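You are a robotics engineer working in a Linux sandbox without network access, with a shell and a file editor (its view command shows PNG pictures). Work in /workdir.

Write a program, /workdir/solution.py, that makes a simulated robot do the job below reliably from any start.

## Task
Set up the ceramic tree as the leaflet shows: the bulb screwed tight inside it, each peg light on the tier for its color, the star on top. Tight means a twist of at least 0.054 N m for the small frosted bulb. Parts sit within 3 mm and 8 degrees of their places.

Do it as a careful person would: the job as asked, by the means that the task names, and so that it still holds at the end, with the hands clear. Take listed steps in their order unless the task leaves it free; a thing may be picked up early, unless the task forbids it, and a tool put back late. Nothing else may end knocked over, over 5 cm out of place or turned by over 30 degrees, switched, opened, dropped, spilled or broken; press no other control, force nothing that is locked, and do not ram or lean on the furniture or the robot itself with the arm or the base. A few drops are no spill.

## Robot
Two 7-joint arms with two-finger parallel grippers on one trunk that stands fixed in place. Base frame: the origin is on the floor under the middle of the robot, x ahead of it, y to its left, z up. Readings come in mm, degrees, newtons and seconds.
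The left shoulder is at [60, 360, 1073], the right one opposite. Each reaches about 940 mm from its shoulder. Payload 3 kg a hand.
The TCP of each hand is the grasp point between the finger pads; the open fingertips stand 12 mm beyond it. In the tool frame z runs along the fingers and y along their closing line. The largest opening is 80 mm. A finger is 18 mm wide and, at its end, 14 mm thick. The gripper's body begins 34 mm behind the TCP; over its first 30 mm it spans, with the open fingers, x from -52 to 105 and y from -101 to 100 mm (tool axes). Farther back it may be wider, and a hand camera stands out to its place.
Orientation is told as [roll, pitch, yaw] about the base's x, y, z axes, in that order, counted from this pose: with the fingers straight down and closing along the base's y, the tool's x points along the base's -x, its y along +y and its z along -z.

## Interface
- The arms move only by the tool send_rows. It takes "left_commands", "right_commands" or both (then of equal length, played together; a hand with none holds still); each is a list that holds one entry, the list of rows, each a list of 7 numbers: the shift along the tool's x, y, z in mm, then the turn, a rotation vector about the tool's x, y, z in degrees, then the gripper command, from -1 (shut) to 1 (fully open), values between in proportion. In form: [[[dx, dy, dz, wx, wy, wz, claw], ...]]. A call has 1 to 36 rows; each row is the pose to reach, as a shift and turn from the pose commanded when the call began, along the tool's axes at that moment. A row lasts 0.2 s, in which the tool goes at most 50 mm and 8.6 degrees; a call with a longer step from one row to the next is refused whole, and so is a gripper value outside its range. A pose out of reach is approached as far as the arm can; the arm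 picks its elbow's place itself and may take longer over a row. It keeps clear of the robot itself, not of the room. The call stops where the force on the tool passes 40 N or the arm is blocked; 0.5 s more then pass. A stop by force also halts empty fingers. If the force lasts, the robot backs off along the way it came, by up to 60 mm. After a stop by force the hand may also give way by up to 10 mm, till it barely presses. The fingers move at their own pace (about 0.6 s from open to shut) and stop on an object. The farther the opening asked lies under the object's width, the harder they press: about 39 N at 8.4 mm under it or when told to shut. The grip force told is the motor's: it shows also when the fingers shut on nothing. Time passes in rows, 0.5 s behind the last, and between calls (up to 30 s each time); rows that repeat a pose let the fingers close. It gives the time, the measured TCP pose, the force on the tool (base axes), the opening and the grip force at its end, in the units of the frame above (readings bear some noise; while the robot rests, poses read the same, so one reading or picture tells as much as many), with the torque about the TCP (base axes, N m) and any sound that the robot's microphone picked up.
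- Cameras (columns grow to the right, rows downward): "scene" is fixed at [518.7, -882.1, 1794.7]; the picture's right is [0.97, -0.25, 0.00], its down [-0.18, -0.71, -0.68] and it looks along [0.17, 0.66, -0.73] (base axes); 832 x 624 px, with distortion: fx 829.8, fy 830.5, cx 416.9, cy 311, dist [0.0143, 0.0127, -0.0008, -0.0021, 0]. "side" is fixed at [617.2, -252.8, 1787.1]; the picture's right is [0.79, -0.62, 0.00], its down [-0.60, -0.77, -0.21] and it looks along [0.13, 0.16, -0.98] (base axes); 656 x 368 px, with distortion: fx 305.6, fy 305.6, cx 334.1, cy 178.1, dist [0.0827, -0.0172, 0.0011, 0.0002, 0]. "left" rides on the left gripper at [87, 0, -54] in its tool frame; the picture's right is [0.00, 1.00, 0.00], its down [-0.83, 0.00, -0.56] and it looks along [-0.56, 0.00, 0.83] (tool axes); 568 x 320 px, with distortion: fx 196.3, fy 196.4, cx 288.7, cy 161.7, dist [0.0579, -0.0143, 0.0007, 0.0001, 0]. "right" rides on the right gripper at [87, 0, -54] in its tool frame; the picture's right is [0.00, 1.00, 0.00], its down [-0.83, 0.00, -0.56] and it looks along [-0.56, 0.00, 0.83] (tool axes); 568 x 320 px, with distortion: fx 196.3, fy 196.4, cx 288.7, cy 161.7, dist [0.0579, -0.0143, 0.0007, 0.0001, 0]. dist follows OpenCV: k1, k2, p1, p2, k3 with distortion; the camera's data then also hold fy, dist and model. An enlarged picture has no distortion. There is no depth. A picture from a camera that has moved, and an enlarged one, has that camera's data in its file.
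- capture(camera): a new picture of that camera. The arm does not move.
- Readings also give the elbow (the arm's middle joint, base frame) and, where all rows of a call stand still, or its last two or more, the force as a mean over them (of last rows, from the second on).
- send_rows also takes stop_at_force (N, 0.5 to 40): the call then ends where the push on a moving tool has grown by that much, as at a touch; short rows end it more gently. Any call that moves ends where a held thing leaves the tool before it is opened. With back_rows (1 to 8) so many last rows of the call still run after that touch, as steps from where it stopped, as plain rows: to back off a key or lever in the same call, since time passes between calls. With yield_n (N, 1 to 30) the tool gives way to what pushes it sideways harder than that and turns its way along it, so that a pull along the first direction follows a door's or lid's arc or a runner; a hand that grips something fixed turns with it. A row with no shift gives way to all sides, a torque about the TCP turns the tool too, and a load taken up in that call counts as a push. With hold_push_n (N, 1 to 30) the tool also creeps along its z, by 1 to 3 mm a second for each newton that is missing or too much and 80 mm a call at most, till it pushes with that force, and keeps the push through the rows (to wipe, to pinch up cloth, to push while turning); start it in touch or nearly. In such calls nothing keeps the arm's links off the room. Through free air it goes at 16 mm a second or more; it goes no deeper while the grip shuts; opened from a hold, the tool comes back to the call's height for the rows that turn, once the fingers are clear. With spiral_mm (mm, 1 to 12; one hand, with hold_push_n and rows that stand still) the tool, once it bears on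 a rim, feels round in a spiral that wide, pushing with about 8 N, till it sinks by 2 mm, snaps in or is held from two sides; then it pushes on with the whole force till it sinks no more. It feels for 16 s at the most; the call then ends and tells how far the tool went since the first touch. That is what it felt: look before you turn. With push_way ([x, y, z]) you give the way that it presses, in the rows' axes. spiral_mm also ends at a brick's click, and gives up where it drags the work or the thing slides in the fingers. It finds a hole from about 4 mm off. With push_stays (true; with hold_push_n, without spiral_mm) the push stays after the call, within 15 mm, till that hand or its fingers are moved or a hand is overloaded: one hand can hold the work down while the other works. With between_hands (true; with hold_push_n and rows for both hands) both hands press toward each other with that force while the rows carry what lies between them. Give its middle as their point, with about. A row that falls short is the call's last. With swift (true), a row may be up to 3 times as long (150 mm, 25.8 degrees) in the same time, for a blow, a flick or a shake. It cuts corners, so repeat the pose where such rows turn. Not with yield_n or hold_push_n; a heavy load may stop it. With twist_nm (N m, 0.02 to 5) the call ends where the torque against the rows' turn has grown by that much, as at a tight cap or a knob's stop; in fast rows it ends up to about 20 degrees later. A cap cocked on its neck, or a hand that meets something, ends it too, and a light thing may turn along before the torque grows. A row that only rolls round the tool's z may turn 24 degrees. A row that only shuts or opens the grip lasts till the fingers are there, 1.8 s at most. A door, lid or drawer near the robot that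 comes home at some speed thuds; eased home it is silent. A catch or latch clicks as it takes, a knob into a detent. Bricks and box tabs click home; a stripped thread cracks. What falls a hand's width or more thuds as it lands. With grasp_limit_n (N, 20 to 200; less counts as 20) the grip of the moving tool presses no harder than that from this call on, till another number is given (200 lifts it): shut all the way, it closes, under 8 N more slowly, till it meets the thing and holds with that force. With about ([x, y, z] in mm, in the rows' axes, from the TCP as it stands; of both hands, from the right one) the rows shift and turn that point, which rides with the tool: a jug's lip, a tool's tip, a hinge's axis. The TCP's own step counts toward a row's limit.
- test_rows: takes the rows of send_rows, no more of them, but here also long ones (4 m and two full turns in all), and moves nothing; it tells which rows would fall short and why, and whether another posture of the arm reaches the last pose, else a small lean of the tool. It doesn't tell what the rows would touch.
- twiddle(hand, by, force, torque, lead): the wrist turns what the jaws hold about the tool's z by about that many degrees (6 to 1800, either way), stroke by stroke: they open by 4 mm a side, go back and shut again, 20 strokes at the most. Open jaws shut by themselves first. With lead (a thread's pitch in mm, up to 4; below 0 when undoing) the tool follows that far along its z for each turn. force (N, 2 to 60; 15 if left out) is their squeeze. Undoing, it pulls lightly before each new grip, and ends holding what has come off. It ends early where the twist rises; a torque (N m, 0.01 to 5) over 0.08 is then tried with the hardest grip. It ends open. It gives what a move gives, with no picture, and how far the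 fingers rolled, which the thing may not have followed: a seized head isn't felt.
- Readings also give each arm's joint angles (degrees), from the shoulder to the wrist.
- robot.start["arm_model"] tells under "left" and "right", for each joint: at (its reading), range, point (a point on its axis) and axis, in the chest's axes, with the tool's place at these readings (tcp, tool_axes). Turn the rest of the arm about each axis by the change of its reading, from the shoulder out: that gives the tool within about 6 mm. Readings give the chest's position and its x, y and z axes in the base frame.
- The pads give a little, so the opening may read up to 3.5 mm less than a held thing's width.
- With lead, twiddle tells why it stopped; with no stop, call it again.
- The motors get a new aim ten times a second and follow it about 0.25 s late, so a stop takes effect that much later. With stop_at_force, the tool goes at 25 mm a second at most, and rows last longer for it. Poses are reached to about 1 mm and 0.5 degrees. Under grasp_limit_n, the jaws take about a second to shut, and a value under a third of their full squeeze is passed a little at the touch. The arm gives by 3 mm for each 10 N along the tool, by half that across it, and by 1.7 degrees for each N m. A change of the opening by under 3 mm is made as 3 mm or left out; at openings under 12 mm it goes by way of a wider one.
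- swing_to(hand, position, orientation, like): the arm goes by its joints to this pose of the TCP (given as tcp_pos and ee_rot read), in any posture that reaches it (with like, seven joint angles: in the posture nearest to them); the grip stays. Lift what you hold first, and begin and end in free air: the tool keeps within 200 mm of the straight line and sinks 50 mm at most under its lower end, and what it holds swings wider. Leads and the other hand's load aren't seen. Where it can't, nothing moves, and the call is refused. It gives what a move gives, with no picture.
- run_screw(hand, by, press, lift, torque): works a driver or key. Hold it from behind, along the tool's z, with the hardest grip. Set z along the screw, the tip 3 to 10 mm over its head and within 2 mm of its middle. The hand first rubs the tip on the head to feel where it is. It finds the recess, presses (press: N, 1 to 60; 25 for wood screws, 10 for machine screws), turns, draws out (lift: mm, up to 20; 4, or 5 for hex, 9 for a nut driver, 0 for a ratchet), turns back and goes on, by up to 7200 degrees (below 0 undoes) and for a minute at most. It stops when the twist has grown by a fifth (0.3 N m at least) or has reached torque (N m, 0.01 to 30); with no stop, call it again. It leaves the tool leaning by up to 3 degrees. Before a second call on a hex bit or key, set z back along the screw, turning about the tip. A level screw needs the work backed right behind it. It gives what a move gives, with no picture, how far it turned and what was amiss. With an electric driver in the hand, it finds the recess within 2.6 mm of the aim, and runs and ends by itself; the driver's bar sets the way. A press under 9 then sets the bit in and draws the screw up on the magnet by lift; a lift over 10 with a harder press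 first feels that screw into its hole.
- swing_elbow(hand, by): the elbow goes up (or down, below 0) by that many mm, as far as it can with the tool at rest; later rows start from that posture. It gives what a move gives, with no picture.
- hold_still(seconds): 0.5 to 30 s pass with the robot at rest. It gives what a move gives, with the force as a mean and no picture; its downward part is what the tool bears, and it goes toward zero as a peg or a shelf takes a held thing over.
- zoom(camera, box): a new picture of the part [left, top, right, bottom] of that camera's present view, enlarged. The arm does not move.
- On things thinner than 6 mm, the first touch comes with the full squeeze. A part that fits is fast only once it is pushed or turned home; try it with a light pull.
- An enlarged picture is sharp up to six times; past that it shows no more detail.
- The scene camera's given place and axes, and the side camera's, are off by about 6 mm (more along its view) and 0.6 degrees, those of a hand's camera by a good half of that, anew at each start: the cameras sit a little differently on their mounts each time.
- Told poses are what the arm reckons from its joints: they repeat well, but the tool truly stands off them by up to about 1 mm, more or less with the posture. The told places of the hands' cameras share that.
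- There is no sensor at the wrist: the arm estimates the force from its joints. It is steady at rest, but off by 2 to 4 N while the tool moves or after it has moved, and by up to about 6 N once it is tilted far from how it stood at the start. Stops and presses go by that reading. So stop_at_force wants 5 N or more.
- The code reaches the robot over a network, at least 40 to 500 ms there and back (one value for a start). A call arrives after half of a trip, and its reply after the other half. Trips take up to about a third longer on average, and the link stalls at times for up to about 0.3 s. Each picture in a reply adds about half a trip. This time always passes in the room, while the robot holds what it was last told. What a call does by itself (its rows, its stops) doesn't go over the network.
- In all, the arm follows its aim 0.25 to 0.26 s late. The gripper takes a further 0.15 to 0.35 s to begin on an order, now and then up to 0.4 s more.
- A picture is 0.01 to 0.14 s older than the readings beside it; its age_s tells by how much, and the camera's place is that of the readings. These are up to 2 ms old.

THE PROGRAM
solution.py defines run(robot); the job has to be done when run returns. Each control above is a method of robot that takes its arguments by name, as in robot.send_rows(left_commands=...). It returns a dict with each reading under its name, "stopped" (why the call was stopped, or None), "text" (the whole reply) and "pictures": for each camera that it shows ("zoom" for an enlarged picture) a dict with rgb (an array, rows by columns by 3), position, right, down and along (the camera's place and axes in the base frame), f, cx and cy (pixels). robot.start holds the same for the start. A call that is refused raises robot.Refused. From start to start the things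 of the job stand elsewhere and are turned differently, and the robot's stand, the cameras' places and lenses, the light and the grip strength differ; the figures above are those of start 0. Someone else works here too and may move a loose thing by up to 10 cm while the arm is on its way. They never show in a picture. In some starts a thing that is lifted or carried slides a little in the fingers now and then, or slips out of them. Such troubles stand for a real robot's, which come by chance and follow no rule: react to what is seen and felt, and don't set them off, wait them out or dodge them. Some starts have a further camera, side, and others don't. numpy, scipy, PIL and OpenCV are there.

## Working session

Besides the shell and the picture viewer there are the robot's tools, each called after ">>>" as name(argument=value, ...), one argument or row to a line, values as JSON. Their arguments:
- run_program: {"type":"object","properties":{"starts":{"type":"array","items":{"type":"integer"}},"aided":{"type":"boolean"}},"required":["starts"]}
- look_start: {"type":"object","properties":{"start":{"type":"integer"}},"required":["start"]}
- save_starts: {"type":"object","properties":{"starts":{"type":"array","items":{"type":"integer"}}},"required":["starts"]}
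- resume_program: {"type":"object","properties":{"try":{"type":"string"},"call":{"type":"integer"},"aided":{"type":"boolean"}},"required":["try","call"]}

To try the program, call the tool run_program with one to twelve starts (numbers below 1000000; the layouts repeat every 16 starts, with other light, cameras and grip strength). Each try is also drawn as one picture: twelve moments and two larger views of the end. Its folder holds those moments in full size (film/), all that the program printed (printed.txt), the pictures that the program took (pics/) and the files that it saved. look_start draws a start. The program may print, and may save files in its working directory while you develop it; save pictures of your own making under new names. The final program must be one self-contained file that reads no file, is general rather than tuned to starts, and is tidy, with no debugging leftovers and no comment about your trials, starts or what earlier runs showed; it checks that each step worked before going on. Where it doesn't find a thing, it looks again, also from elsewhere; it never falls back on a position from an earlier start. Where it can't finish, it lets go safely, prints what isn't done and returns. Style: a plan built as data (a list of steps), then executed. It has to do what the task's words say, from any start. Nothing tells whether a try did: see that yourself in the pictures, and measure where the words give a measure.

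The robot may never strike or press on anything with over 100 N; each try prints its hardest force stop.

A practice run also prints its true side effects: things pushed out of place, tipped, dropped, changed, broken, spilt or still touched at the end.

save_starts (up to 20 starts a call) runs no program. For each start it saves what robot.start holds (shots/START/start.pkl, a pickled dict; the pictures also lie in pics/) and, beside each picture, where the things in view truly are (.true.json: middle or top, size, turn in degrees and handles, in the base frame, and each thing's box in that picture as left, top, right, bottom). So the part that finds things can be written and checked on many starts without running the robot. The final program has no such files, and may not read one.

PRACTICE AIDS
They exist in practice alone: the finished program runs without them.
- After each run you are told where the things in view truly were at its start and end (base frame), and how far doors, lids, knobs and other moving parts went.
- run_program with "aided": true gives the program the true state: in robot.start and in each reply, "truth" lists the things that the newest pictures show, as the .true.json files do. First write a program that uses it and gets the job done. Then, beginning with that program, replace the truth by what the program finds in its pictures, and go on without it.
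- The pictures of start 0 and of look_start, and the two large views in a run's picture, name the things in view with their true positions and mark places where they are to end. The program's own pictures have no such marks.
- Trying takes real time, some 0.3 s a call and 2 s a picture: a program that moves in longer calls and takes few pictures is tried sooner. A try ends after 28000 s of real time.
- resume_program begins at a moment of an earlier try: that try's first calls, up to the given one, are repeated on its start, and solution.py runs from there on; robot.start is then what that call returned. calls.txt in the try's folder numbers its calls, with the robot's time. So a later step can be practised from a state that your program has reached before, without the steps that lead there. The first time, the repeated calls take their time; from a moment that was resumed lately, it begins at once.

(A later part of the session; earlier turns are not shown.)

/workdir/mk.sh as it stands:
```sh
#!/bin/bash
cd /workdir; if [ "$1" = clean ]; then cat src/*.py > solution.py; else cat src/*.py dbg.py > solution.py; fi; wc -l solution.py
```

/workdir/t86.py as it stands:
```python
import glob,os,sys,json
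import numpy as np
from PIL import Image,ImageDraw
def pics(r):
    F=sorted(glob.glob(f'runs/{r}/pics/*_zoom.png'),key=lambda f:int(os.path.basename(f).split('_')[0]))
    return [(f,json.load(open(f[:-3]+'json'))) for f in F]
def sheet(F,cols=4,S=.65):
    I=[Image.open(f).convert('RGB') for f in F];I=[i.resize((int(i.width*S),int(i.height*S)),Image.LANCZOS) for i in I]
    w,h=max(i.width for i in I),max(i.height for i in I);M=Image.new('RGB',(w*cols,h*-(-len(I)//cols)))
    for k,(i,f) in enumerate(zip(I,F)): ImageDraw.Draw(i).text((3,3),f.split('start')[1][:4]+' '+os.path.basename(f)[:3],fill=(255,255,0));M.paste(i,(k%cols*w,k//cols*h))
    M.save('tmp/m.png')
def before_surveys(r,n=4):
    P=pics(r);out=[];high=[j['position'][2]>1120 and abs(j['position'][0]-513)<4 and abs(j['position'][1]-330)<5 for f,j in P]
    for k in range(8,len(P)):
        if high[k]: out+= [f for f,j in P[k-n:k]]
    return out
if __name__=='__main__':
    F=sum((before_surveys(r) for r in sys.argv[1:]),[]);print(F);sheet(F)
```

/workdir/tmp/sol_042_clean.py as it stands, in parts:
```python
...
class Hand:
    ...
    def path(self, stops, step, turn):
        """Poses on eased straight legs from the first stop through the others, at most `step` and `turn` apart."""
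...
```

View /workdir/runs/042_start6025/film.png

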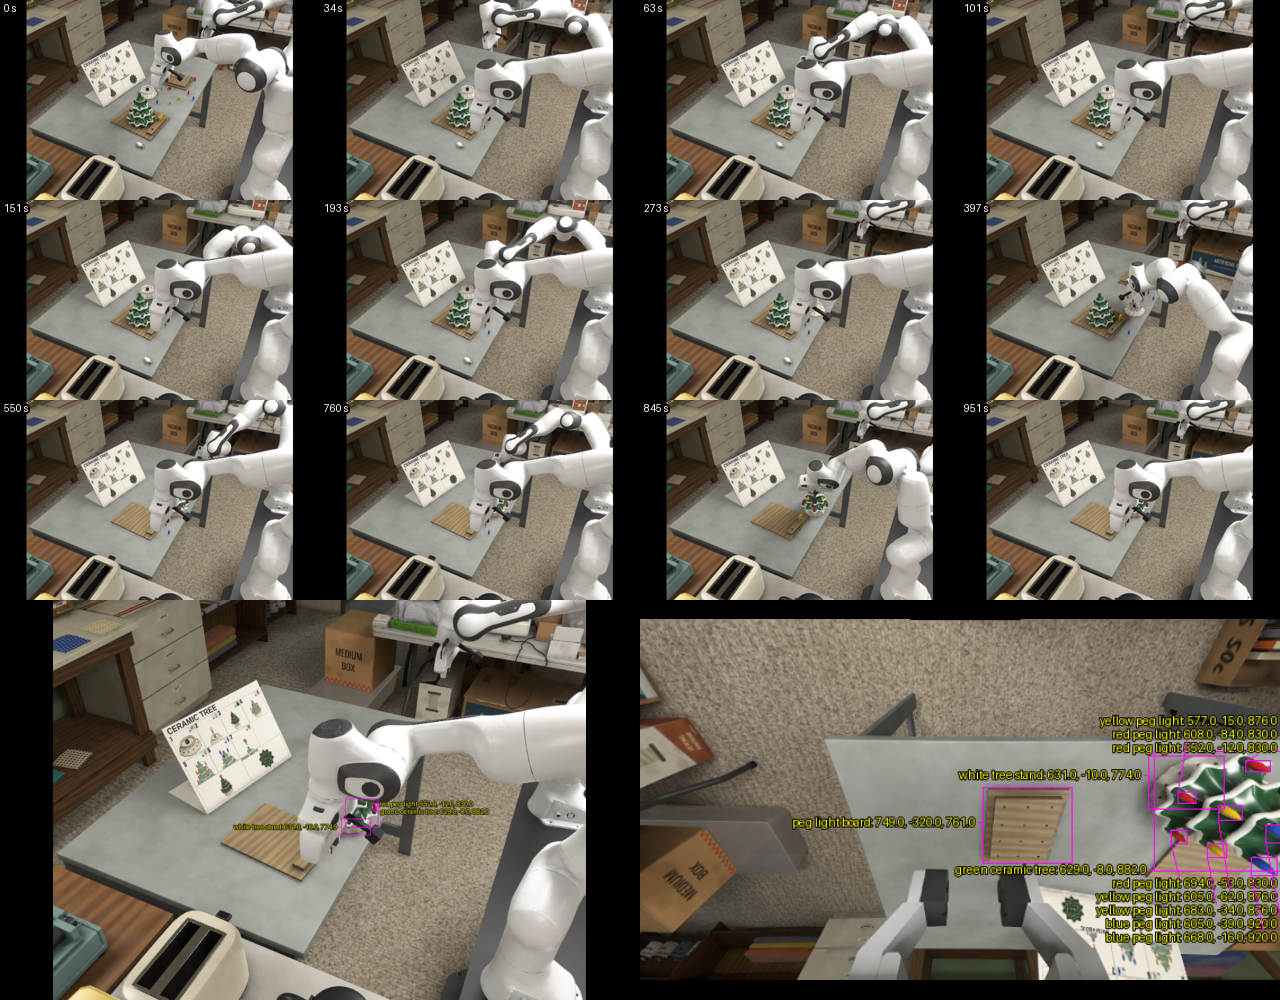

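```bash
cd /workdir && python3 -c "
from t86 import *
sheet([f for f,j in pics('042_start6025')[-4:]],cols=2,S=1.0)
import shutil;shutil.copy('tmp/m.png','tmp/m6025.png')"; python3 t86.py 042_start6016 042_start6018 042_start6021
```

```text
['runs/042_start6016/pics/062_zoom.png', 'runs/042_start6016/pics/074_zoom.png', 'runs/042_start6016/pics/079_zoom.png', 'runs/042_start6016/pics/082_zoom.png', 'runs/042_start6016/pics/122_zoom.png', 'runs/042_start6016/pics/124_zoom.png', 'runs/042_start6016/pics/136_zoom.png', 'runs/042_start6016/pics/138_zoom.png', 'runs/042_start6016/pics/491_zoom.png', 'runs/042_start6016/pics/497_zoom.png', 'runs/042_start6016/pics/502_zoom.png', 'runs/042_start6016/pics/504_zoom.png', 'runs/042_start6018/pics/060_zoom.png', 'runs/042_start6018/pics/062_zoom.png', 'runs/042_start6018/pics/066_zoom.png', 'runs/042_start6018/pics/069_zoom.png', 'runs/042_start6021/pics/369_zoom.png', 'runs/042_start6021/pics/373_zoom.png', 'runs/042_start6021/pics/377_zoom.png', 'runs/042_start6021/pics/379_zoom.png']
```

View /workdir/tmp/m6025.png

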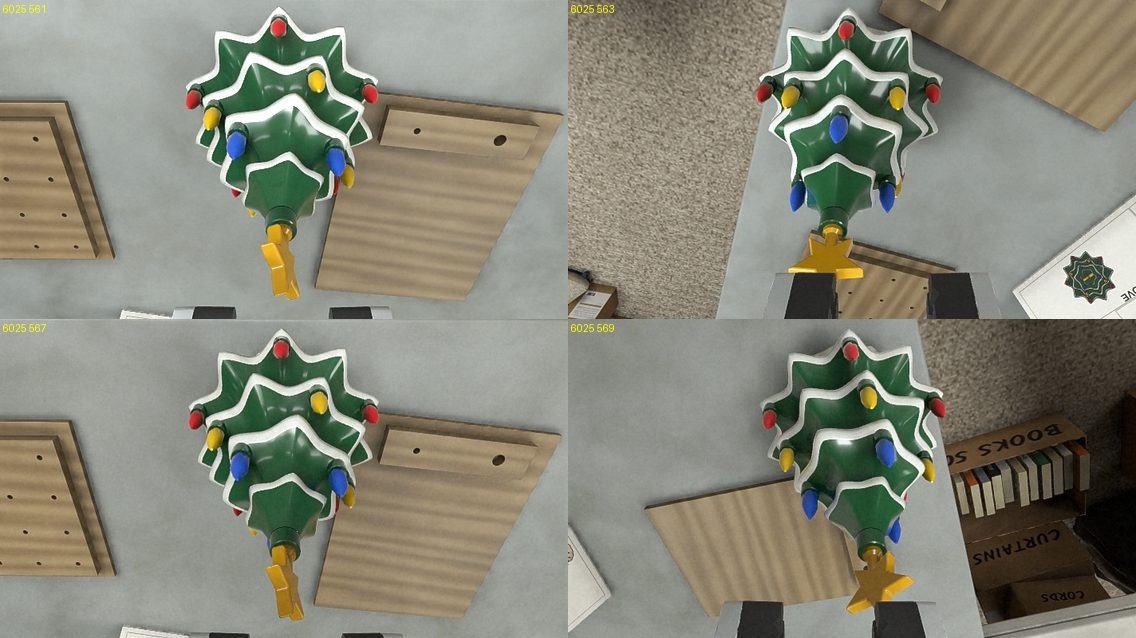

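View /workdir/tmp/m.png

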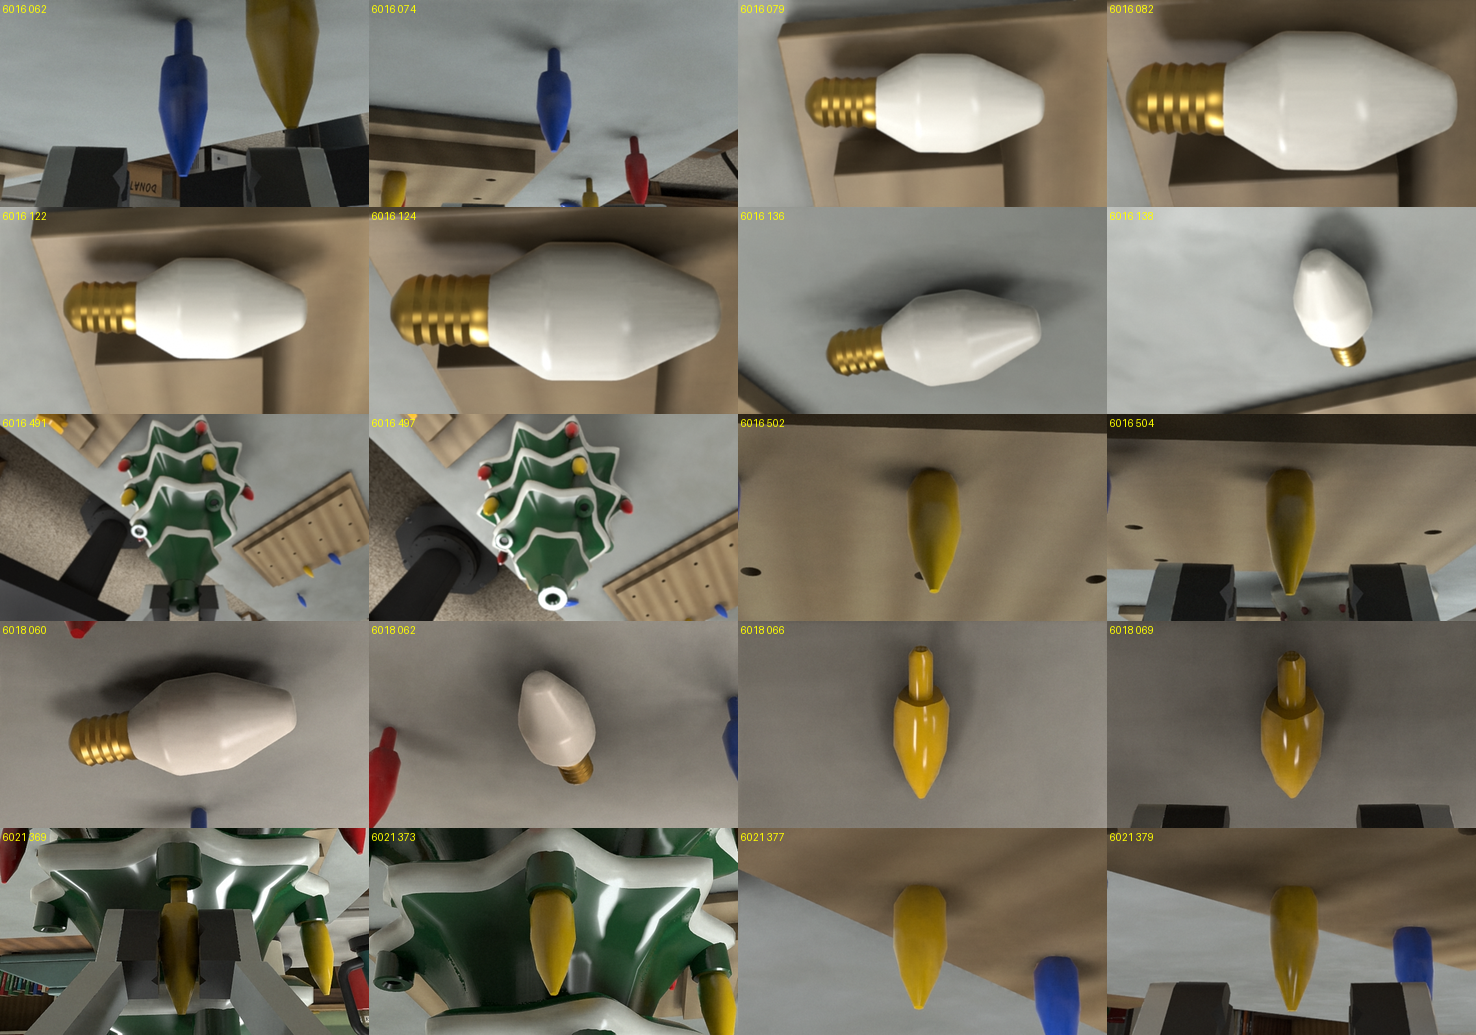

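```bash
cd /workdir && sed -n 76,90p runs/042_start6016/calls.txt | cut -c1-200; echo ...; sed -n 120,142p runs/042_start6016/calls.txt | cut -c1-200; echo ...; sed -n 502,520p runs/042_start6016/calls.txt | cut -c1-200; python3 -c "
from t86 import *
F=[]
for r,n in (('042_start6016',504),('042_start6018',69),('042_start6021',379)):
    P=[f for f,j in pics(r) if int(os.path.basename(f).split('_')[0])>n]
    F+=P[6:10]
sheet(F,cols=4,S=.65);print(F)"
```

```text
76 175.8 s send_rows
77 176.1 s zoom
78 184.0 s send_rows
79 187.2 s send_rows
80 187.5 s zoom
81 192.2 s send_rows
82 192.5 s zoom
83 198.5 s send_rows
84 203.5 s send_rows
85 203.7 s zoom
86 207.5 s send_rows
87 207.7 s zoom
88 213.2 s send_rows
89 214.9 s swing_to
90 220.1 s send_rows
...
120 287.8 s swing_to
121 290.2 s send_rows
122 290.5 s zoom
123 293.4 s send_rows
124 293.7 s zoom
125 296.2 s send_rows
126 296.5 s zoom
127 304.4 s send_rows
128 308.0 s send_rows
129 308.3 s zoom
130 313.0 s send_rows
131 313.3 s zoom
132 319.3 s send_rows
133 320.8 s swing_to
134 325.7 s send_rows
135 326.0 s zoom
136 329.7 s send_rows
137 330.0 s zoom
138 335.6 s send_rows
139 337.4 s swing_to
140 342.6 s send_rows
141 342.9 s zoom
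142 347.6 s send_rows
...
502 1160.5 s send_rows
503 1162.7 s send_rows
504 1165.3 s send_rows
505 1169.9 s send_rows
506 1170.2 s zoom
507 1170.6 s zoom
508 1173.4 s send_rows
509 1173.7 s zoom
510 1175.3 s send_rows
511 1177.5 s send_rows
512 1177.8 s zoom
513 1179.7 s send_rows
514 1181.7 s send_rows
515 1183.9 s send_rows
516 1184.3 s zoom
517 1184.9 s test_rows
518 1190.7 s send_rows
519 1191.0 s zoom
520 1193.2 s send_rows
['runs/042_start6016/pics/526_zoom.png', 'runs/042_start6016/pics/528_zoom.png', 'runs/042_start6016/pics/531_zoom.png', 'runs/042_start6016/pics/533_zoom.png', 'runs/042_start6018/pics/098_zoom.png', 'runs/042_start6018/pics/100_zoom.png', 'runs/042_start6018/pics/103_zoom.png', 'runs/042_start6018/pics/105_zoom.png', 'runs/042_start6021/pics/402_zoom.png', 'runs/042_start6021/pics/404_zoom.png', 'runs/042_start6021/pics/410_zoom.png', 'runs/042_start6021/pics/411_zoom.png']
```

View /workdir/tmp/m.png

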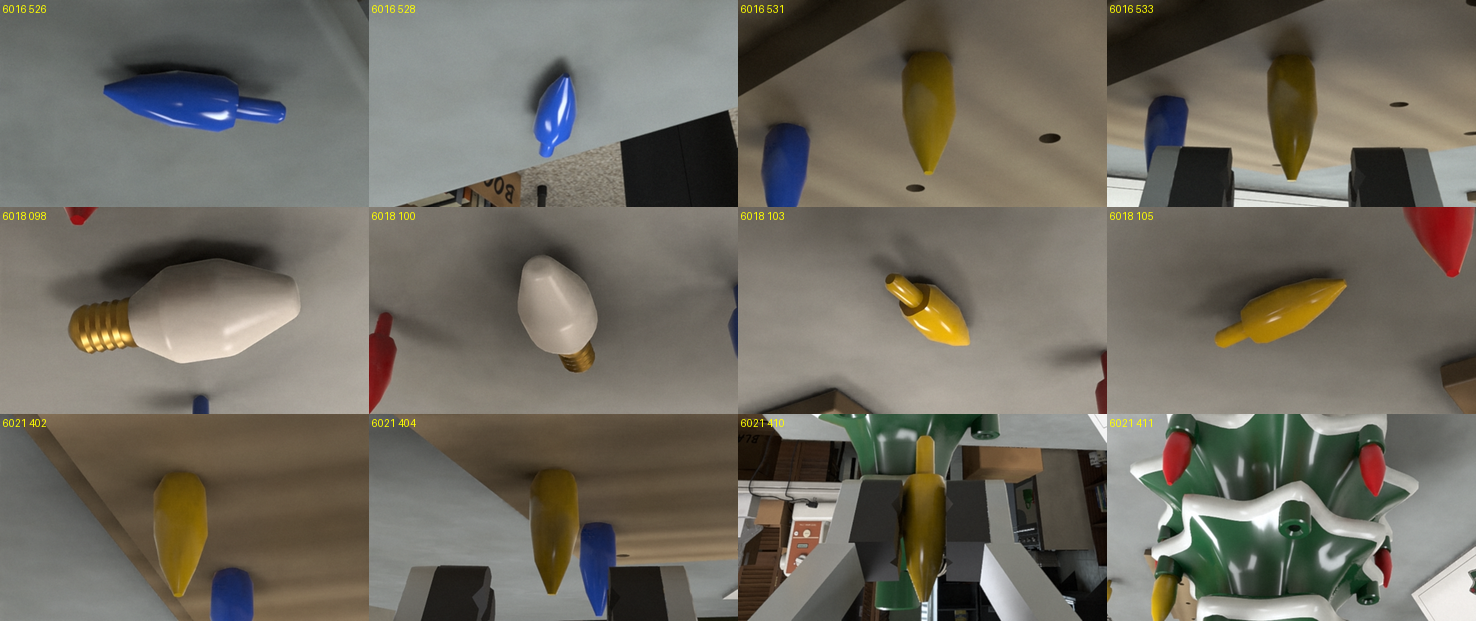

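```bash
cd /workdir && cat src/b_vision.py
```

```text
# ------------------------------------------------------------------------------------------------ pictures

class View:
    """An undistorted picture with the pose of its camera (x right, y down, z along) and of the tool."""

    def __init__(self, picture, camera, tool, gain, opening, load=()):
        self.rgb = picture["rgb"].astype(np.float32) * gain
        self.f, self.centre = picture["f"], np.array([picture["cx"], picture["cy"]]) - 0.5
        self.camera, self.tool, self.opening, self.load = camera, tool, opening, list(load)
        self.size = self.rgb.shape[:2]
        self.cache = {}

    @property
    def eye(self):
        return place_of(self.camera)

    def project(self, points):
        local = (points - self.eye) @ self.camera[:3, :3]
        return local[..., :2] / np.maximum(local[..., 2:], 1.0) * self.f + self.centre

    def scale(self, points):
        """Pixels per mm at these points."""
        return self.f / np.maximum((points - self.eye) @ self.camera[:3, 2], 1.0)

    def rays(self, pixels):
        return np.c_[(pixels - self.centre) / self.f, np.ones(len(pixels))] @ self.camera[:3, :3].T

    @staticmethod
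    def sample(image, pixels):
        return ndimage.map_coordinates(image, [pixels[..., 1], pixels[..., 0]], np.float32, order=1, cval=np.nan)

    def stencil(self, hulls, grow=0):
        """Where these convex pieces lie in the picture."""
        mask = np.zeros(self.size, np.uint8)
        for points in hulls:
            pixels = np.clip(self.project(points[self.scale(points) < self.f / 5]), -8000, 8000)
            if len(pixels):
                cv2.fillConvexPoly(mask, cv2.convexHull(np.round(pixels * 8).astype(np.int32)), 1, shift=3)
        return cv2.dilate(mask, np.ones((2 * grow + 1,) * 2, np.uint8))

    def fingers(self):
        inner = self.opening / 2
        boxes = [((-9, inner + 1, -6), (9, inner + 14, 10)), ((-11, inner + 9, -34), (11, inner + 26, -6))]
        return [carry(self.tool, block(low, high) * [1, side, 1]) for low, high in boxes for side in (-1, 1)]

    def contrast(self, colour):
        """A picture that is bright where things have this colour, in the shade as in the light."""
        if colour not in self.cache:
            shade = (self.rgb.max(2) + 0.6) / 1.3 if colour in (*PEG_COLOURS, "brass") else 1
            self.cache[colour] = self.rgb @ np.array(CONTRASTS[colour], np.float32) / shade
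        return self.cache[colour]

    def mask(self, colour):
        if "masks" not in self.cache:
            self.cache["masks"] = colour_masks(self.rgb)
        return self.cache["masks"][colour]

    def thickness(self, colour):
        """For each pixel, how deep it lies inside a patch of this colour."""
        if (colour, "thickness") not in self.cache:
            mask = cv2.morphologyEx(self.mask(colour).astype(np.uint8), cv2.MORPH_CLOSE, np.ones((3, 3), np.uint8))
            if colour != "white":
                mask = ndimage.binary_fill_holes(mask).astype(np.uint8)
            self.cache[colour, "thickness"] = cv2.distanceTransform(mask, cv2.DIST_L2, 5)
        return self.cache[colour, "thickness"]


CONTRASTS = {"red": (1, -0.8, -0.2), "yellow": (0.5, 0.5, -1), "brass": (0.6, 0.4, -1), "blue": (-0.8, -0.2, 1),
             "white": (0.2, 0.3, 0.5), "black": (-0.3, -0.4, -0.3), "rim": (1, -0.6, 0.6)}


def table_colour(rgb):
    """The colour of the pixels that have the picture's commonest tint, whatever the camera's cast."""
    pixels = rgb[::6, ::6].reshape(-1, 3) + 1
    tints = np.log(pixels[:, ::2] / pixels[:, 1:2])
    return np.median(pixels[max(cKDTree(tints).query_ball_point(tints[::20], 0.06), key=len)], axis=0)


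def colour_masks(rgb):
    """Colour classes of a picture whose gain makes the table grey, at a level near 1."""
    hue, saturation, value = cv2.split(cv2.cvtColor(cv2.GaussianBlur(rgb, (0, 0), 0.7), cv2.COLOR_RGB2HSV))
    pale = saturation < 0.13
    level = np.clip(np.median(value[pale]), 0.7, 1.3) if pale.any() else 1.0

    def near(middle, width):
        return np.abs(wrapped(hue - middle)) < width

    return {"red": near(357, 15) & (saturation > 0.42) & (value > 0.25),
            "yellow": (near(47, 11) & (saturation > 0.55) | near(51, 9) & (saturation > 0.38)) & (value > 0.4),
            "brass": near(44, 12) & (saturation > 0.5) | near(48, 8) & (saturation > 0.33),
            "blue": near(225, 22) & (saturation > 0.38) & (value > 0.25),
            "green": near(140, 35) & (saturation > 0.25),
            "wood": near(31, 11) & (saturation > 0.22) & (saturation < 0.65),
            "white": (saturation < 0.2) & (value > 1.14 * level),
            "black": (value < 0.62 * level) & (saturation < 0.4),
            "table": (saturation < 0.1) & (np.abs(value / level - 0.95) < 0.35)}


# ------------------------------------------------------------------------------------------------ fitting

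def line_edges(view, colour, points, along, inward):
    """Edge samples on a line; `inward` points to the side that has the colour."""
    pixels = view.project(points)
    normals = unit(view.project(points + along) - pixels)[:, ::-1] * [1, -1]
    normals *= -np.sign(np.sum((view.project(points + inward) - pixels) * normals, axis=1))[:, None]
    return colour, points, normals


def outline_edges(view, part, ignored, sunk):
    """Edge samples along the outline of a part, but for its stem if that is sunk in a hole."""
    hulls = part.hulls()
    own = view.stencil(hulls)
    for (colour, _), hull in zip(part.shape.pieces, hulls):
        pixels = view.project(hull)
        corners = cv2.convexHull(pixels.astype(np.float32), returnPoints=False)[:, 0]
        corners = np.r_[corners, corners[0]]
        sides = np.diff(pixels[corners], axis=0)
        run = np.r_[0, np.cumsum(norm(sides, axis=1))]
        stations = np.linspace(0, run[-1], int(np.clip(run[-1] / 2, 8, 120)), endpoint=False)
        points = np.transpose([np.interp(stations, run, values) for values in hull[corners].T])
        normals = unit(sides[np.searchsorted(run, stations, "right") - 1])[:, ::-1] * [1, -1]
        seen = view.sample(own | ignored, view.project(points) + 2.5 * normals) == 0
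        if sunk:
            seen &= (points - place_of(part.pose)) @ axis_of(part.pose) > STEM - 0.5
        yield colour, points[seen], normals[seen]


def rim_edges(view, tree, ignored):
    """Edge samples along the visible stretches of the tree's rims."""
    posts = [carry(tree.pose, mouth + lathe((-11, 7.5), (1, 7.5))) for tier in TIERS[:3] for mouth in tier.mouths()]
    hidden = ignored | view.stencil(posts)
    for tier, hull in reversed(list(zip(TIERS, tree.hulls()))):
        angles = np.linspace(0.3, 360.3, tier.tips * 22, endpoint=False)
        points = carry(tree.pose, tier.rim(angles))
        along = unit(carry(tree.pose, tier.rim(angles + 0.2)) - points)
        outward, up = np.cross(along, axis_of(tree.pose)), axis_of(tree.pose)
        seen = np.sum((outward + up) * unit(view.eye - points), axis=1) > 0.4
        seen &= view.sample(hidden, view.project(points)) == 0
        yield line_edges(view, "rim", points[seen], along[seen], (outward - up)[seen])
        hidden = hidden | view.stencil([hull], 2)


def stand_edges(view, stand, ignored):
    """Edge samples round the socket and round those of the red dots that face the camera."""
    def shown(colour, points, along, inward, wanted=True):
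        seen = wanted & (view.sample(ignored, view.project(points)) == 0)
        along, inward = np.broadcast_to(along, points.shape), np.broadcast_to(inward, points.shape)
        return line_edges(view, colour, points[seen], along[seen], inward[seen])

    up = axis_of(stand)
    facing = stand @ frame(yaw=bearing(carry(inv(stand), view.eye)))
    ways = ring(1, 0, 60, -60)[:21] @ facing[:3, :3].T
    slope = np.tan(np.radians(elevation(carry(inv(stand), view.eye) - RIM_TOP * UP)))
    yield shown("black", carry(stand, 34.4 * UP) + 11 * ways, np.cross(up, ways), up, slope > 0.42)
    yield shown("black", carry(stand, (SOCKET_TOP - 0.3) * UP) - 10.7 * ways, np.cross(up, ways), ways - up)
    for side in (-1, 1):
        points = np.linspace((1, 11 * side, 35), (1, 11 * side, SOCKET_TOP - 1.5), 15)
        over_rim = points[:, 2] > RIM_TOP + 1.5 - 36 * slope
        yield shown("black", carry(facing, points), up, -side * facing[:3, 1], over_rim)
    for dot in carry(stand, STAND_DOTS):
        outward, sight = unit(dot - carry(stand, -20 * UP)), unit(view.eye - dot)
        ways = unit(np.cross(sight, ring(1, 0, 16) @ view.camera[:3, :3].T))
        in_sight = (ways @ outward > -0.3) & (outward @ sight > 0.1)
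        yield shown("red", dot + 2.6 * ways, np.cross(sight, ways), -ways, in_sight)


PAD_LINES = [((8.75, 3, 9.82), (8.75, 8, 9.82), (0, 0, -1)), ((8.75, 9.15, -4), (8.75, 9.15, 8), (0, -1, 0)),
             ((7, 7.64, -5.8), (-7, 7.64, -5.8), (0, -1, 0)), ((-8.75, 2, -5.18), (-8.75, 7, -5.18), (0, 0, 1))]


def pad_edges(view, tool):
    """Edge samples along the black finger pads."""
    for (start, end, inward), side in itertools.product(PAD_LINES, (-1, 1)):
        mirror = np.array([1, side, 1])
        points = carry(tool, (np.linspace(start, end, 16) + [0, view.opening / 2, 0]) * mirror)
        yield line_edges(view, "black", points, unit(points[1] - points[0]), tool[:3, :3] @ (inward * mirror))


def trace(view, colour, points, normals, reach):
    """For each edge sample, the plane through the eye in which the nearest strong edge lies, and its strength."""
    pixels = view.project(points)
    span = np.ceil(max(2.0, reach * np.median(view.scale(points))))
    steps = np.arange(-span - 1.5, span + 1.6, 0.5)
    profile = view.sample(view.contrast(colour), pixels[:, None] + normals[:, None] * steps[:, None])
    fall, steps = np.nan_to_num(profile[:, :-4] - profile[:, 4:]), steps[2:-2]
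    if colour == "white":
        fall = np.abs(fall)
    best = np.clip(np.argmax(fall * (1 - 0.4 * (steps / steps[-1]) ** 2), axis=1), 1, len(steps) - 2)
    before, peak, after = (fall[np.arange(len(best)), best + k] for k in (-1, 0, 1))
    offset = steps[best] + np.clip((before - after) / np.minimum(before - 2 * peak + after, -1e-6), -2, 2) / 4
    across = np.sum(((pixels - view.centre) + normals * offset[:, None]) * normals, axis=1) / view.f
    planes = unit(np.c_[normals, -across]) @ view.camera[:3, :3].T
    return planes, np.clip(peak / 0.08 - 0.5, 0, 1)


def fit_edges(views, edges, guess, pivot, play, reach, axes):
    """Moves a pose till its edges lie on those of the pictures.

    `play` holds the expected errors of the guess: three shifts and three turns about `pivot`, along `axes`.
    Returns the pose and the share of the edge samples that agree with it.
    """
    spread = np.r_[play[:3], np.radians(play[3:]), 0.5]
    change, pose, agreed = np.zeros(7), guess, 0.0
    for reach in np.geomspace(reach, 0.8, 5):
        found = [(points, *trace(view, colour, points, normals, reach), np.tile(view.eye, (len(points), 1)),
                  1 / view.scale(points))
                 for view in views for colour, points, normals in edges(view, pose) if len(points)]
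        if not found:
            return guess, 0.0
        points, planes, strength, eyes, pixel = (np.concatenate(column) for column in zip(*found))
        local = carry(inv(pose), points)
        noise = np.hypot(0.1, 0.4 * pixel)
        for _ in range(4):
            points = carry(pose, local)
            miss = np.sum(planes * (points - eyes), axis=1) + change[6] * pixel
            arms = points - pivot - axes @ change[:3]
            slope = np.c_[planes @ axes, np.cross(arms, planes) @ axes, pixel] * spread
            weight = strength / (1 + (miss / np.maximum(reach / 3, noise)) ** 2) / noise ** 2
            weight *= min(1.0, 40 * len(views) / len(miss))
            change += spread * np.linalg.solve(slope.T @ (slope * weight[:, None]) + np.eye(7),
                                               -slope.T @ (weight * miss) - change / np.maximum(spread, 1e-9))
            motion = frame(pivot + axes @ change[:3])
            motion[:3, :3] = Rotation.from_rotvec(axes @ change[3:6]).as_matrix()
            pose = motion @ shifted(guess, -pivot)
        agreed = np.mean(strength * (np.abs(miss) < 3 * noise))
    return pose, agreed


def edges_of(part, views, others=(), held=False, sunk=False):
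    """The function that gives the part's edges in a view at a pose."""
    def in_the_way(view):
        nearer = [other for other in others if other not in (part, part.base) and (
            other.kind == part.kind or other.base is part or view.scale(other.middle) > view.scale(part.middle))]
        return view.stencil(hulls_of(nearer) + view.fingers() + ([] if held else view.load), 2)

    ignored = {view: in_the_way(view) for view in views}
    if part.kind == "tree":
        return lambda view, pose: rim_edges(view, Part("tree", pose), ignored[view])
    if part.kind == "stand":
        return lambda view, pose: stand_edges(view, pose, ignored[view])
    return lambda view, pose: outline_edges(view, Part(part.kind, pose), ignored[view], sunk)


@dataclass
class Guess:
    """Where a fit begins.  The play is along the given axes, or else along the part's own."""
    pose: np.ndarray
    play: tuple
    reach: float
    handicap: float = 0.0
    axes: np.ndarray = None


def fit_part(views, part, guesses, others=(), held=False, sunk=False):
    """The part's pose as the pictures show it, and how well they agree."""
    edges, fits = edges_of(part, views, others, held, sunk), []
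    for guess in guesses:
        axes = (guess.pose if guess.axes is None else guess.axes)[:3, :3]
        pose, agreed = fit_edges(views, edges, guess.pose, carry(guess.pose, part.shape.middle * UP),
                                 np.array(guess.play, float), guess.reach, axes)
        fits.append((agreed - guess.handicap, pose, agreed))
    return max(fits, key=lambda fit: fit[0])[1:]


def held_guesses(part, tool):
    """The part is in the fingers as it was, or has slid.  The star is seen edge on, which hides its distance."""
    depth = part.kind != "star"
    firm = (0.7, 0.5, 0.7, 0.5, 0.5, 1) if part.kind in BIG_PARTS else (depth, 0.3, 1, 1, 1, 1)
    return [Guess(part.pose, firm, 3.5, 0, tool), Guess(part.pose, (4 * depth, 0.5, 4, 2, 8, 2), 8.0, 0.12, tool)]


def resting_guesses(part, table, play, reach):
    pose, shifts = part.pose, (play, play, play)
    if part.kind == "stand":
        return [Guess(pose @ frame(yaw=turn), (play, play, min(play, 1.5), 0, 0, 2), reach, abs(turn) / 200)
                for turn in (0, 6, -6, 12, -12)]
    if part.kind == "tree":
        plumb = frame([*part.middle[:2], table + TREE_SEAT if part.base else pose[2, 3]], yaw=yaw_of(pose))
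        return [Guess(plumb, (*shifts, 0.2, 0.2, play), reach), Guess(pose, (*shifts, 3, 3, play), reach, 0.1)]
    twist = 2 * play * (part.kind == "star")
    if part.upright:
        plumb = frame(part.middle - part.shape.middle * UP, yaw=yaw_of(pose))
        return [Guess(plumb, (*shifts, 0, 0, twist), reach), Guess(pose, (*shifts, 10, 10, twist), reach, 0.15)]
    if part.examined:
        return [Guess(pose, (play, play, 0, 0, 0, 3 * play), reach, axes=np.eye(3))]
    others = [pose @ turn for turn in part.shape.lookalikes if tilt_of(pose @ turn) < 125]
    return [Guess(option, (*shifts, 3 * play, 3 * play, twist), reach) for option in (pose, *others)]


def fit_resting(views, part, others, table, play, reach, like=None):
    """The fit for a part that rests on something, within about `play` mm of where it, or else `like`, is."""
    like = like or part
    sunk = tilt_of(like.pose) < 25 and like.pose[2, 3] > table + 5
    return fit_part(views, part, resting_guesses(like, table, play, reach), others, sunk=sunk)


def best_shift(views, edges, pose, offsets, gap):
    """Of the given shifts of a pose, the one whose edges meet the most contrast: (score, shifted pose)."""
    score = np.zeros(len(offsets))
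    for view in views:
        for colour, points, normals in edges(view, pose):
            pixels, image = view.project(points + offsets[:, None]), view.contrast(colour)
            step = normals * gap * view.scale(points)[:, None]
            fall = view.sample(image, pixels - step) - view.sample(image, pixels + step)
            score += np.tanh(np.nan_to_num(fall) / 0.6).sum(1)
    return score.max(), shifted(pose, offsets[np.argmax(score)])


def true_mount(view):
    """The camera's pose on the tool, from where the picture shows the finger pads, and how well they agree."""
    sight = unit(place_of(view.tool) - view.eye)
    axes = np.array([view.tool[:3, 1], np.cross(sight, view.tool[:3, 1]), sight])
    _, tool = best_shift([view], pad_edges, view.tool, lattice((9, 0.6), (9, 0.6), (12, 2)) @ axes, 0.6)
    tool, agreed = fit_edges([view], pad_edges, tool, view.eye, np.array([3, 3, 3, 0.22, 0.22, 0.22]), 1.5, axes.T)
    return inv(tool) @ view.camera, agreed
```

```bash
cd /workdir && rm -rf src_042 && cp -r src src_042 && ./mk.sh
```

```text
2481 solution.py
```

>>> run_program(
  starts=[6016],
  aided=true,
)

```text
start 6016: the program ran to its end; ended at 1509 s after 666 calls; force stops 0; side effects: none; picture: runs/043_start6016/film.png
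truly, at the start (base frame, mm): white tree stand middle [854.0, 13.0, 774.0], turned 37.0 degrees; green ceramic tree middle [774.0, 255.0, 857.0], turned -95.0 degrees; red peg light middle [592.0, -281.0, 769.0], turned 43.0 degrees; red peg light middle [748.0, -351.0, 769.0], turned -145.0 degrees; red peg light middle [851.0, -75.0, 756.0], turned -147.0 degrees; red peg light middle [719.0, -204.0, 780.0], turned 178.0 degrees; red peg light middle [840.0, -322.0, 769.0], turned 21.0 degrees; yellow peg light middle [587.0, -190.0, 769.0], turned 150.0 degrees; yellow peg light middle [769.0, -206.0, 780.0], turned 178.0 degrees; yellow peg light middle [681.0, -65.0, 769.0], turned -172.0 degrees; yellow peg light middle [717.0, -254.0, 780.0], turned 178.0 degrees; blue peg light middle [661.0, -21.0, 769.0], turned 113.0 degrees; blue peg light middle [573.0, -105.0, 756.0], turned -122.0 degrees; blue peg light middle [767.0, -256.0, 780.0], turned 178.0 degrees; gold tree star middle [622.0, 222.0, 791.0], turned -95.0 degrees; small frosted bulb middle [637.0, 363.0, 770.0], turned 170.0 degrees
truly, at the end (base frame, mm): white tree stand middle [668.0, 54.0, 774.0], turned -114.0 degrees; green ceramic tree middle [666.0, 55.0, 882.0], turned -84.0 degrees; red peg light middle [652.0, -21.0, 830.0], turned 58.0 degrees; red peg light middle [590.0, 46.0, 830.0], turned -155.0 degrees; red peg light middle [635.0, 126.0, 830.0], turned -67.0 degrees; red peg light middle [735.0, 16.0, 830.0], turned -136.0 degrees; red peg light middle [725.0, 108.0, 830.0], turned 154.0 degrees; yellow peg light middle [631.0, 10.0, 876.0], turned -120.0 degrees; yellow peg light middle [703.0, 100.0, 876.0], turned -70.0 degrees; yellow peg light middle [712.0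, 19.0, 876.0], turned -78.0 degrees; yellow peg light middle [622.0, 91.0, 876.0], turned 108.0 degrees; blue peg light middle [629.0, 51.0, 920.0], turned 30.0 degrees; blue peg light middle [690.0, 23.0, 920.0], turned -48.0 degrees; blue peg light middle [683.0, 91.0, 920.0], turned 36.0 degrees; gold tree star middle [667.0, 55.0, 999.0], turned -84.0 degrees; small frosted bulb middle [668.0, 54.0, 811.0], turned 64.0 degrees
Could not set the bulb into the socket: the bulb part is not where it was.
Could not set the bulb into the socket: the left arm was held up.
Could not set the yellow pegs into their tier: the yellow part slipped out of the fingers.
The tree is set up.
```

```bash
cd /workdir && cp tmp/sol_042_clean.py solution.py && cmp solution.py runs/042_start6027/solution.py && echo restored; grep -nE "bulb|TROUBLE|SLIDE|WORLD|REPLAN" runs/043_start6016/dbg.txt | cut -c1-230 | head -90
```

```text
restored
19:[  23   40.7]       bulb [640.6 363.1 769.6] tilt 89 
35:[  28   60.7]   fit locate bulb [26, 28] q 0.69 moved [ 0.4 -0.4  0.5] turn [0.2 1.2 0.6] ERR [-0.5  0.4  0.1] tilt 89.9/90
69:[  58  144.2] MOVE left bulb park lying [636.5 363.4 773.6] [  0.    0.  -99.5] -> [718.7 435.7 764.6] [  0.   0. -15.] cost 3.07 skew 0.0 w 53
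71:[  60  149.5]   fit locate bulb [60] q 0.86 moved [-0.1  0.1  0. ] turn [-0.   0.  -0.3] ERR [-0.6  0.5  0.2] tilt 89.9/90
73:[  62  151.9]   fit locate bulb [60, 62] q 0.81 moved [-0.   0.1  0. ] turn [0. 0. 0.] ERR [-0.7  0.6  0.2] tilt 89.9/90
74:[  62  151.9]   fit stayed bulb [62] q 0.76 moved [-0.1  0.1  0. ] turn [-0.  -0.   0.1] ERR [-0.7  0.8  0.2] tilt 89.9/90
85:[  74  183.3]   fit locate bulb [72, 74] q 0.92 moved [ 0.3 -0.3  0. ] turn [-0.   0.  -0.1] ERR [0.  0.4 0.2] tilt 89.9/90
105:[  91  228.9] MOVE left bulb seat lying [720.2 439.7 766.2] [ 0.  44.9 74.9] -> [666.   47.9 822.7] [ -0.  -45.   29.8] cost 1.79 skew 0.0 w 22
107:[  93  240.8]   WORLD small frosted bulb [719. 436. 762.] -> [779. 449. 761.] tcp dist 88
109:[  94  240.8]   fit locate bulb [94] q 0.00 moved [0. 0. 0.] turn [0. 0. 0.] ERR [-60.  -13.6  -0.1] tilt 89.9/90
110:[  94  240.8] TROUBLE run:2356 | <lambda>:2334 | mount:2233 | <genexpr>:2233 | transfer:2096 | pick:2441 | reach_for:1970 | locate:1886 the bulb part is not where it was
128:[ 110  269.6]       bulb [779.9 454.7 760.9] tilt 90 
144:[ 115  287.7]   fit locate bulb [113, 115] q 0.95 moved [ 0.5 -0.7  0. ] turn [-0.1  0.   0.3] ERR [ 0.1  0.7 -0.1] tilt 90.2/90
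155:[ 128  320.9] MOVE left bulb park lying [780.4 454.  764.6] [   0.    -0.  -107.7] -> [659.9 460.  764.6] [   0.     0.2 -105. ] cost 1.99 skew 0 w 22
158:[ 130  330.0]   fit locate bulb [130] q 0.98 moved [ 0.1 -0.4  0. ] turn [ 0. -0. -0.] ERR [0.2 0.2 0.2] tilt 90.2/90
161:[ 132  332.5]   fit locate bulb [130, 132] q 0.98 moved [0.1 0.1 0. ] turn [ 0. -0.  0.] ERR [0.3 0.4 0.2] tilt 90.2/90
162:[ 132  332.5]   fit stayed bulb [132] q 0.97 moved [0.1 0.2 0. ] turn [0. 0. 0.] ERR [0.4 0.6 0.2] tilt 90.2/90
173:[ 144  363.8]   fit locate bulb [142, 144] q 0.95 moved [-0.3  0.  -0.4] turn [ 0.  -0.   0.2] ERR [ 0.4 -0.3 -0.2] tilt 90.0/90
174:[ 145  363.8] MOVE left bulb seat lying [659.6 460.  766.1] [ 0.  50.  75.2] -> [667.4  49.6 823.1] [  0.  -40.   29.9] cost 1.60 skew 0.0 w 22
177:[ 147  373.9] TROUBLE run:2356 | <lambda>:2334 | mount:2233 | <genexpr>:2233 | transfer:2096 | pick:2441 | reach_for:1967 | travel:1783 | move:2447 | move:1044 the left arm was held up
193:[ 163  402.1]       bulb [658.7 460.4 761.1] tilt 90 
210:[ 168  419.8]   fit locate bulb [166, 168] q 0.92 moved [ 0.7 -0.4 -0.5] turn [-0.1  0.  -0.2] ERR [ 0.3 -0.3 -0.4] tilt 89.8/90
222:[ 181  454.3] MOVE left bulb seat lying [659.4 460.  766.7] [ 0.  36.8 75.3] -> [667.3  49.5 823.2] [  0. -53.  30.] cost 2.70 skew 0.0 w 22
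225:[ 183  461.4]   fit locate bulb [183] q 1.00 moved [-0.6  0.3  0. ] turn [ 0.   0.  -0.3] ERR [-0.4 -0.1  0.2] tilt 89.8/90
228:[ 185  463.9]   fit locate bulb [183, 185] q 0.64 moved [ 0.3 -0.1  0. ] turn [ 0.  -0.   0.1] ERR [-0.1 -0.1  0.2] tilt 89.8/90
229:[ 185  463.9]   fit locate bulb [183, 185] q 0.69 moved [ 0.3 -0.  -1.2] turn [-1.1  0.3  0. ] ERR [-0.  -0.1 -0.9] tilt 91.0/90
230:[ 185  463.9]   fit stayed bulb [185] q 0.96 moved [ 0.3 -0.3  0. ] turn [ 0. -0. -0.] ERR [ 0.2 -0.4  0.2] tilt 89.8/90
237:[ 191  482.2]   fit check_load bulb [191] q 0.69 moved [ 0.9  0.7 -0.1] turn [ 0.1 -0.3  0.1] ERR [1.4 0.7 0.5] tilt 0.2/0
243:[ 197  490.9]   fit check_load bulb [197] q 0.71 moved [-0.   0.1  0.1] turn [ 0.1 -0.7 -0. ] ERR [0.6 0.8 0.3] tilt 0.8/0
248:[ 201  496.3]   fit height_over bulb [201] q 0.68 moved [-1.1 -0.7 -1. ] turn [ 0.6 -0.8 -0. ] ERR [ 0.5  0.2 -1.2] tilt 1.3/1
253:[ 205  502.1]   fit sits_well bulb [205] q 0.92 moved [-1.1 -0.6 -0.6] turn [ 1.  -2.  -0.3] ERR [-0.3  0.2  0.4] tilt 2.3/0
257:[ 207  512.0] MOVE right bulb park up [670.6  51.7 827.5] [  0.   0. 150.] -> [670.6  51.7 827.5] [  0.   0. 150.] cost 0.12 skew 0.0 w 22
264:[ 213  604.6]   WORLD small frosted bulb [670.  51. 818.] -> [668.  51. 811.] tcp dist 7
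283:[ 226  643.8]   fit bulb_excess bulb [224, 226] q 0.77 moved [-1.3 -1.   1.6] turn [0. 0. 0.] ERR [ 0.1  0.1 -0.3] tilt 0.0/0
602:[ 470 1132.6]   WORLD red peg light [661. -22. 834.] -> [660. -23. 830.] tcp dist 173
603:[ 470 1132.6]   WORLD red peg light [592.  39. 834.] -> [591.  37. 830.] tcp dist 173
604:[ 470 1132.6]   WORLD yellow peg light [614.  34. 880.] -> [613.  33. 876.] tcp dist 123
623:[ 483 1160.7] TROUBLE run:2356 | <lambda>:2334 | mount:2233 | <genexpr>:2233 | transfer:2100 | place:2108 | insert:2026 | bring_over:1997 | travel:1783 | move:2447 | move:1042 the yellow part slipped out of the fingers
624:[ 484 1162.7]   WORLD yellow peg light [ 751. -189.  781.] -> [ 759. -189.  778.] tcp dist 151
639:[ 499 1190.7]       bulb [668.2  55.3 816.3] tilt 0 on stand
788:[ 613 1411.2]   SLIDE blue tool axes [1.4 0.3 2.1] base [-0.3  0.3 -2.5] tilt 0
```

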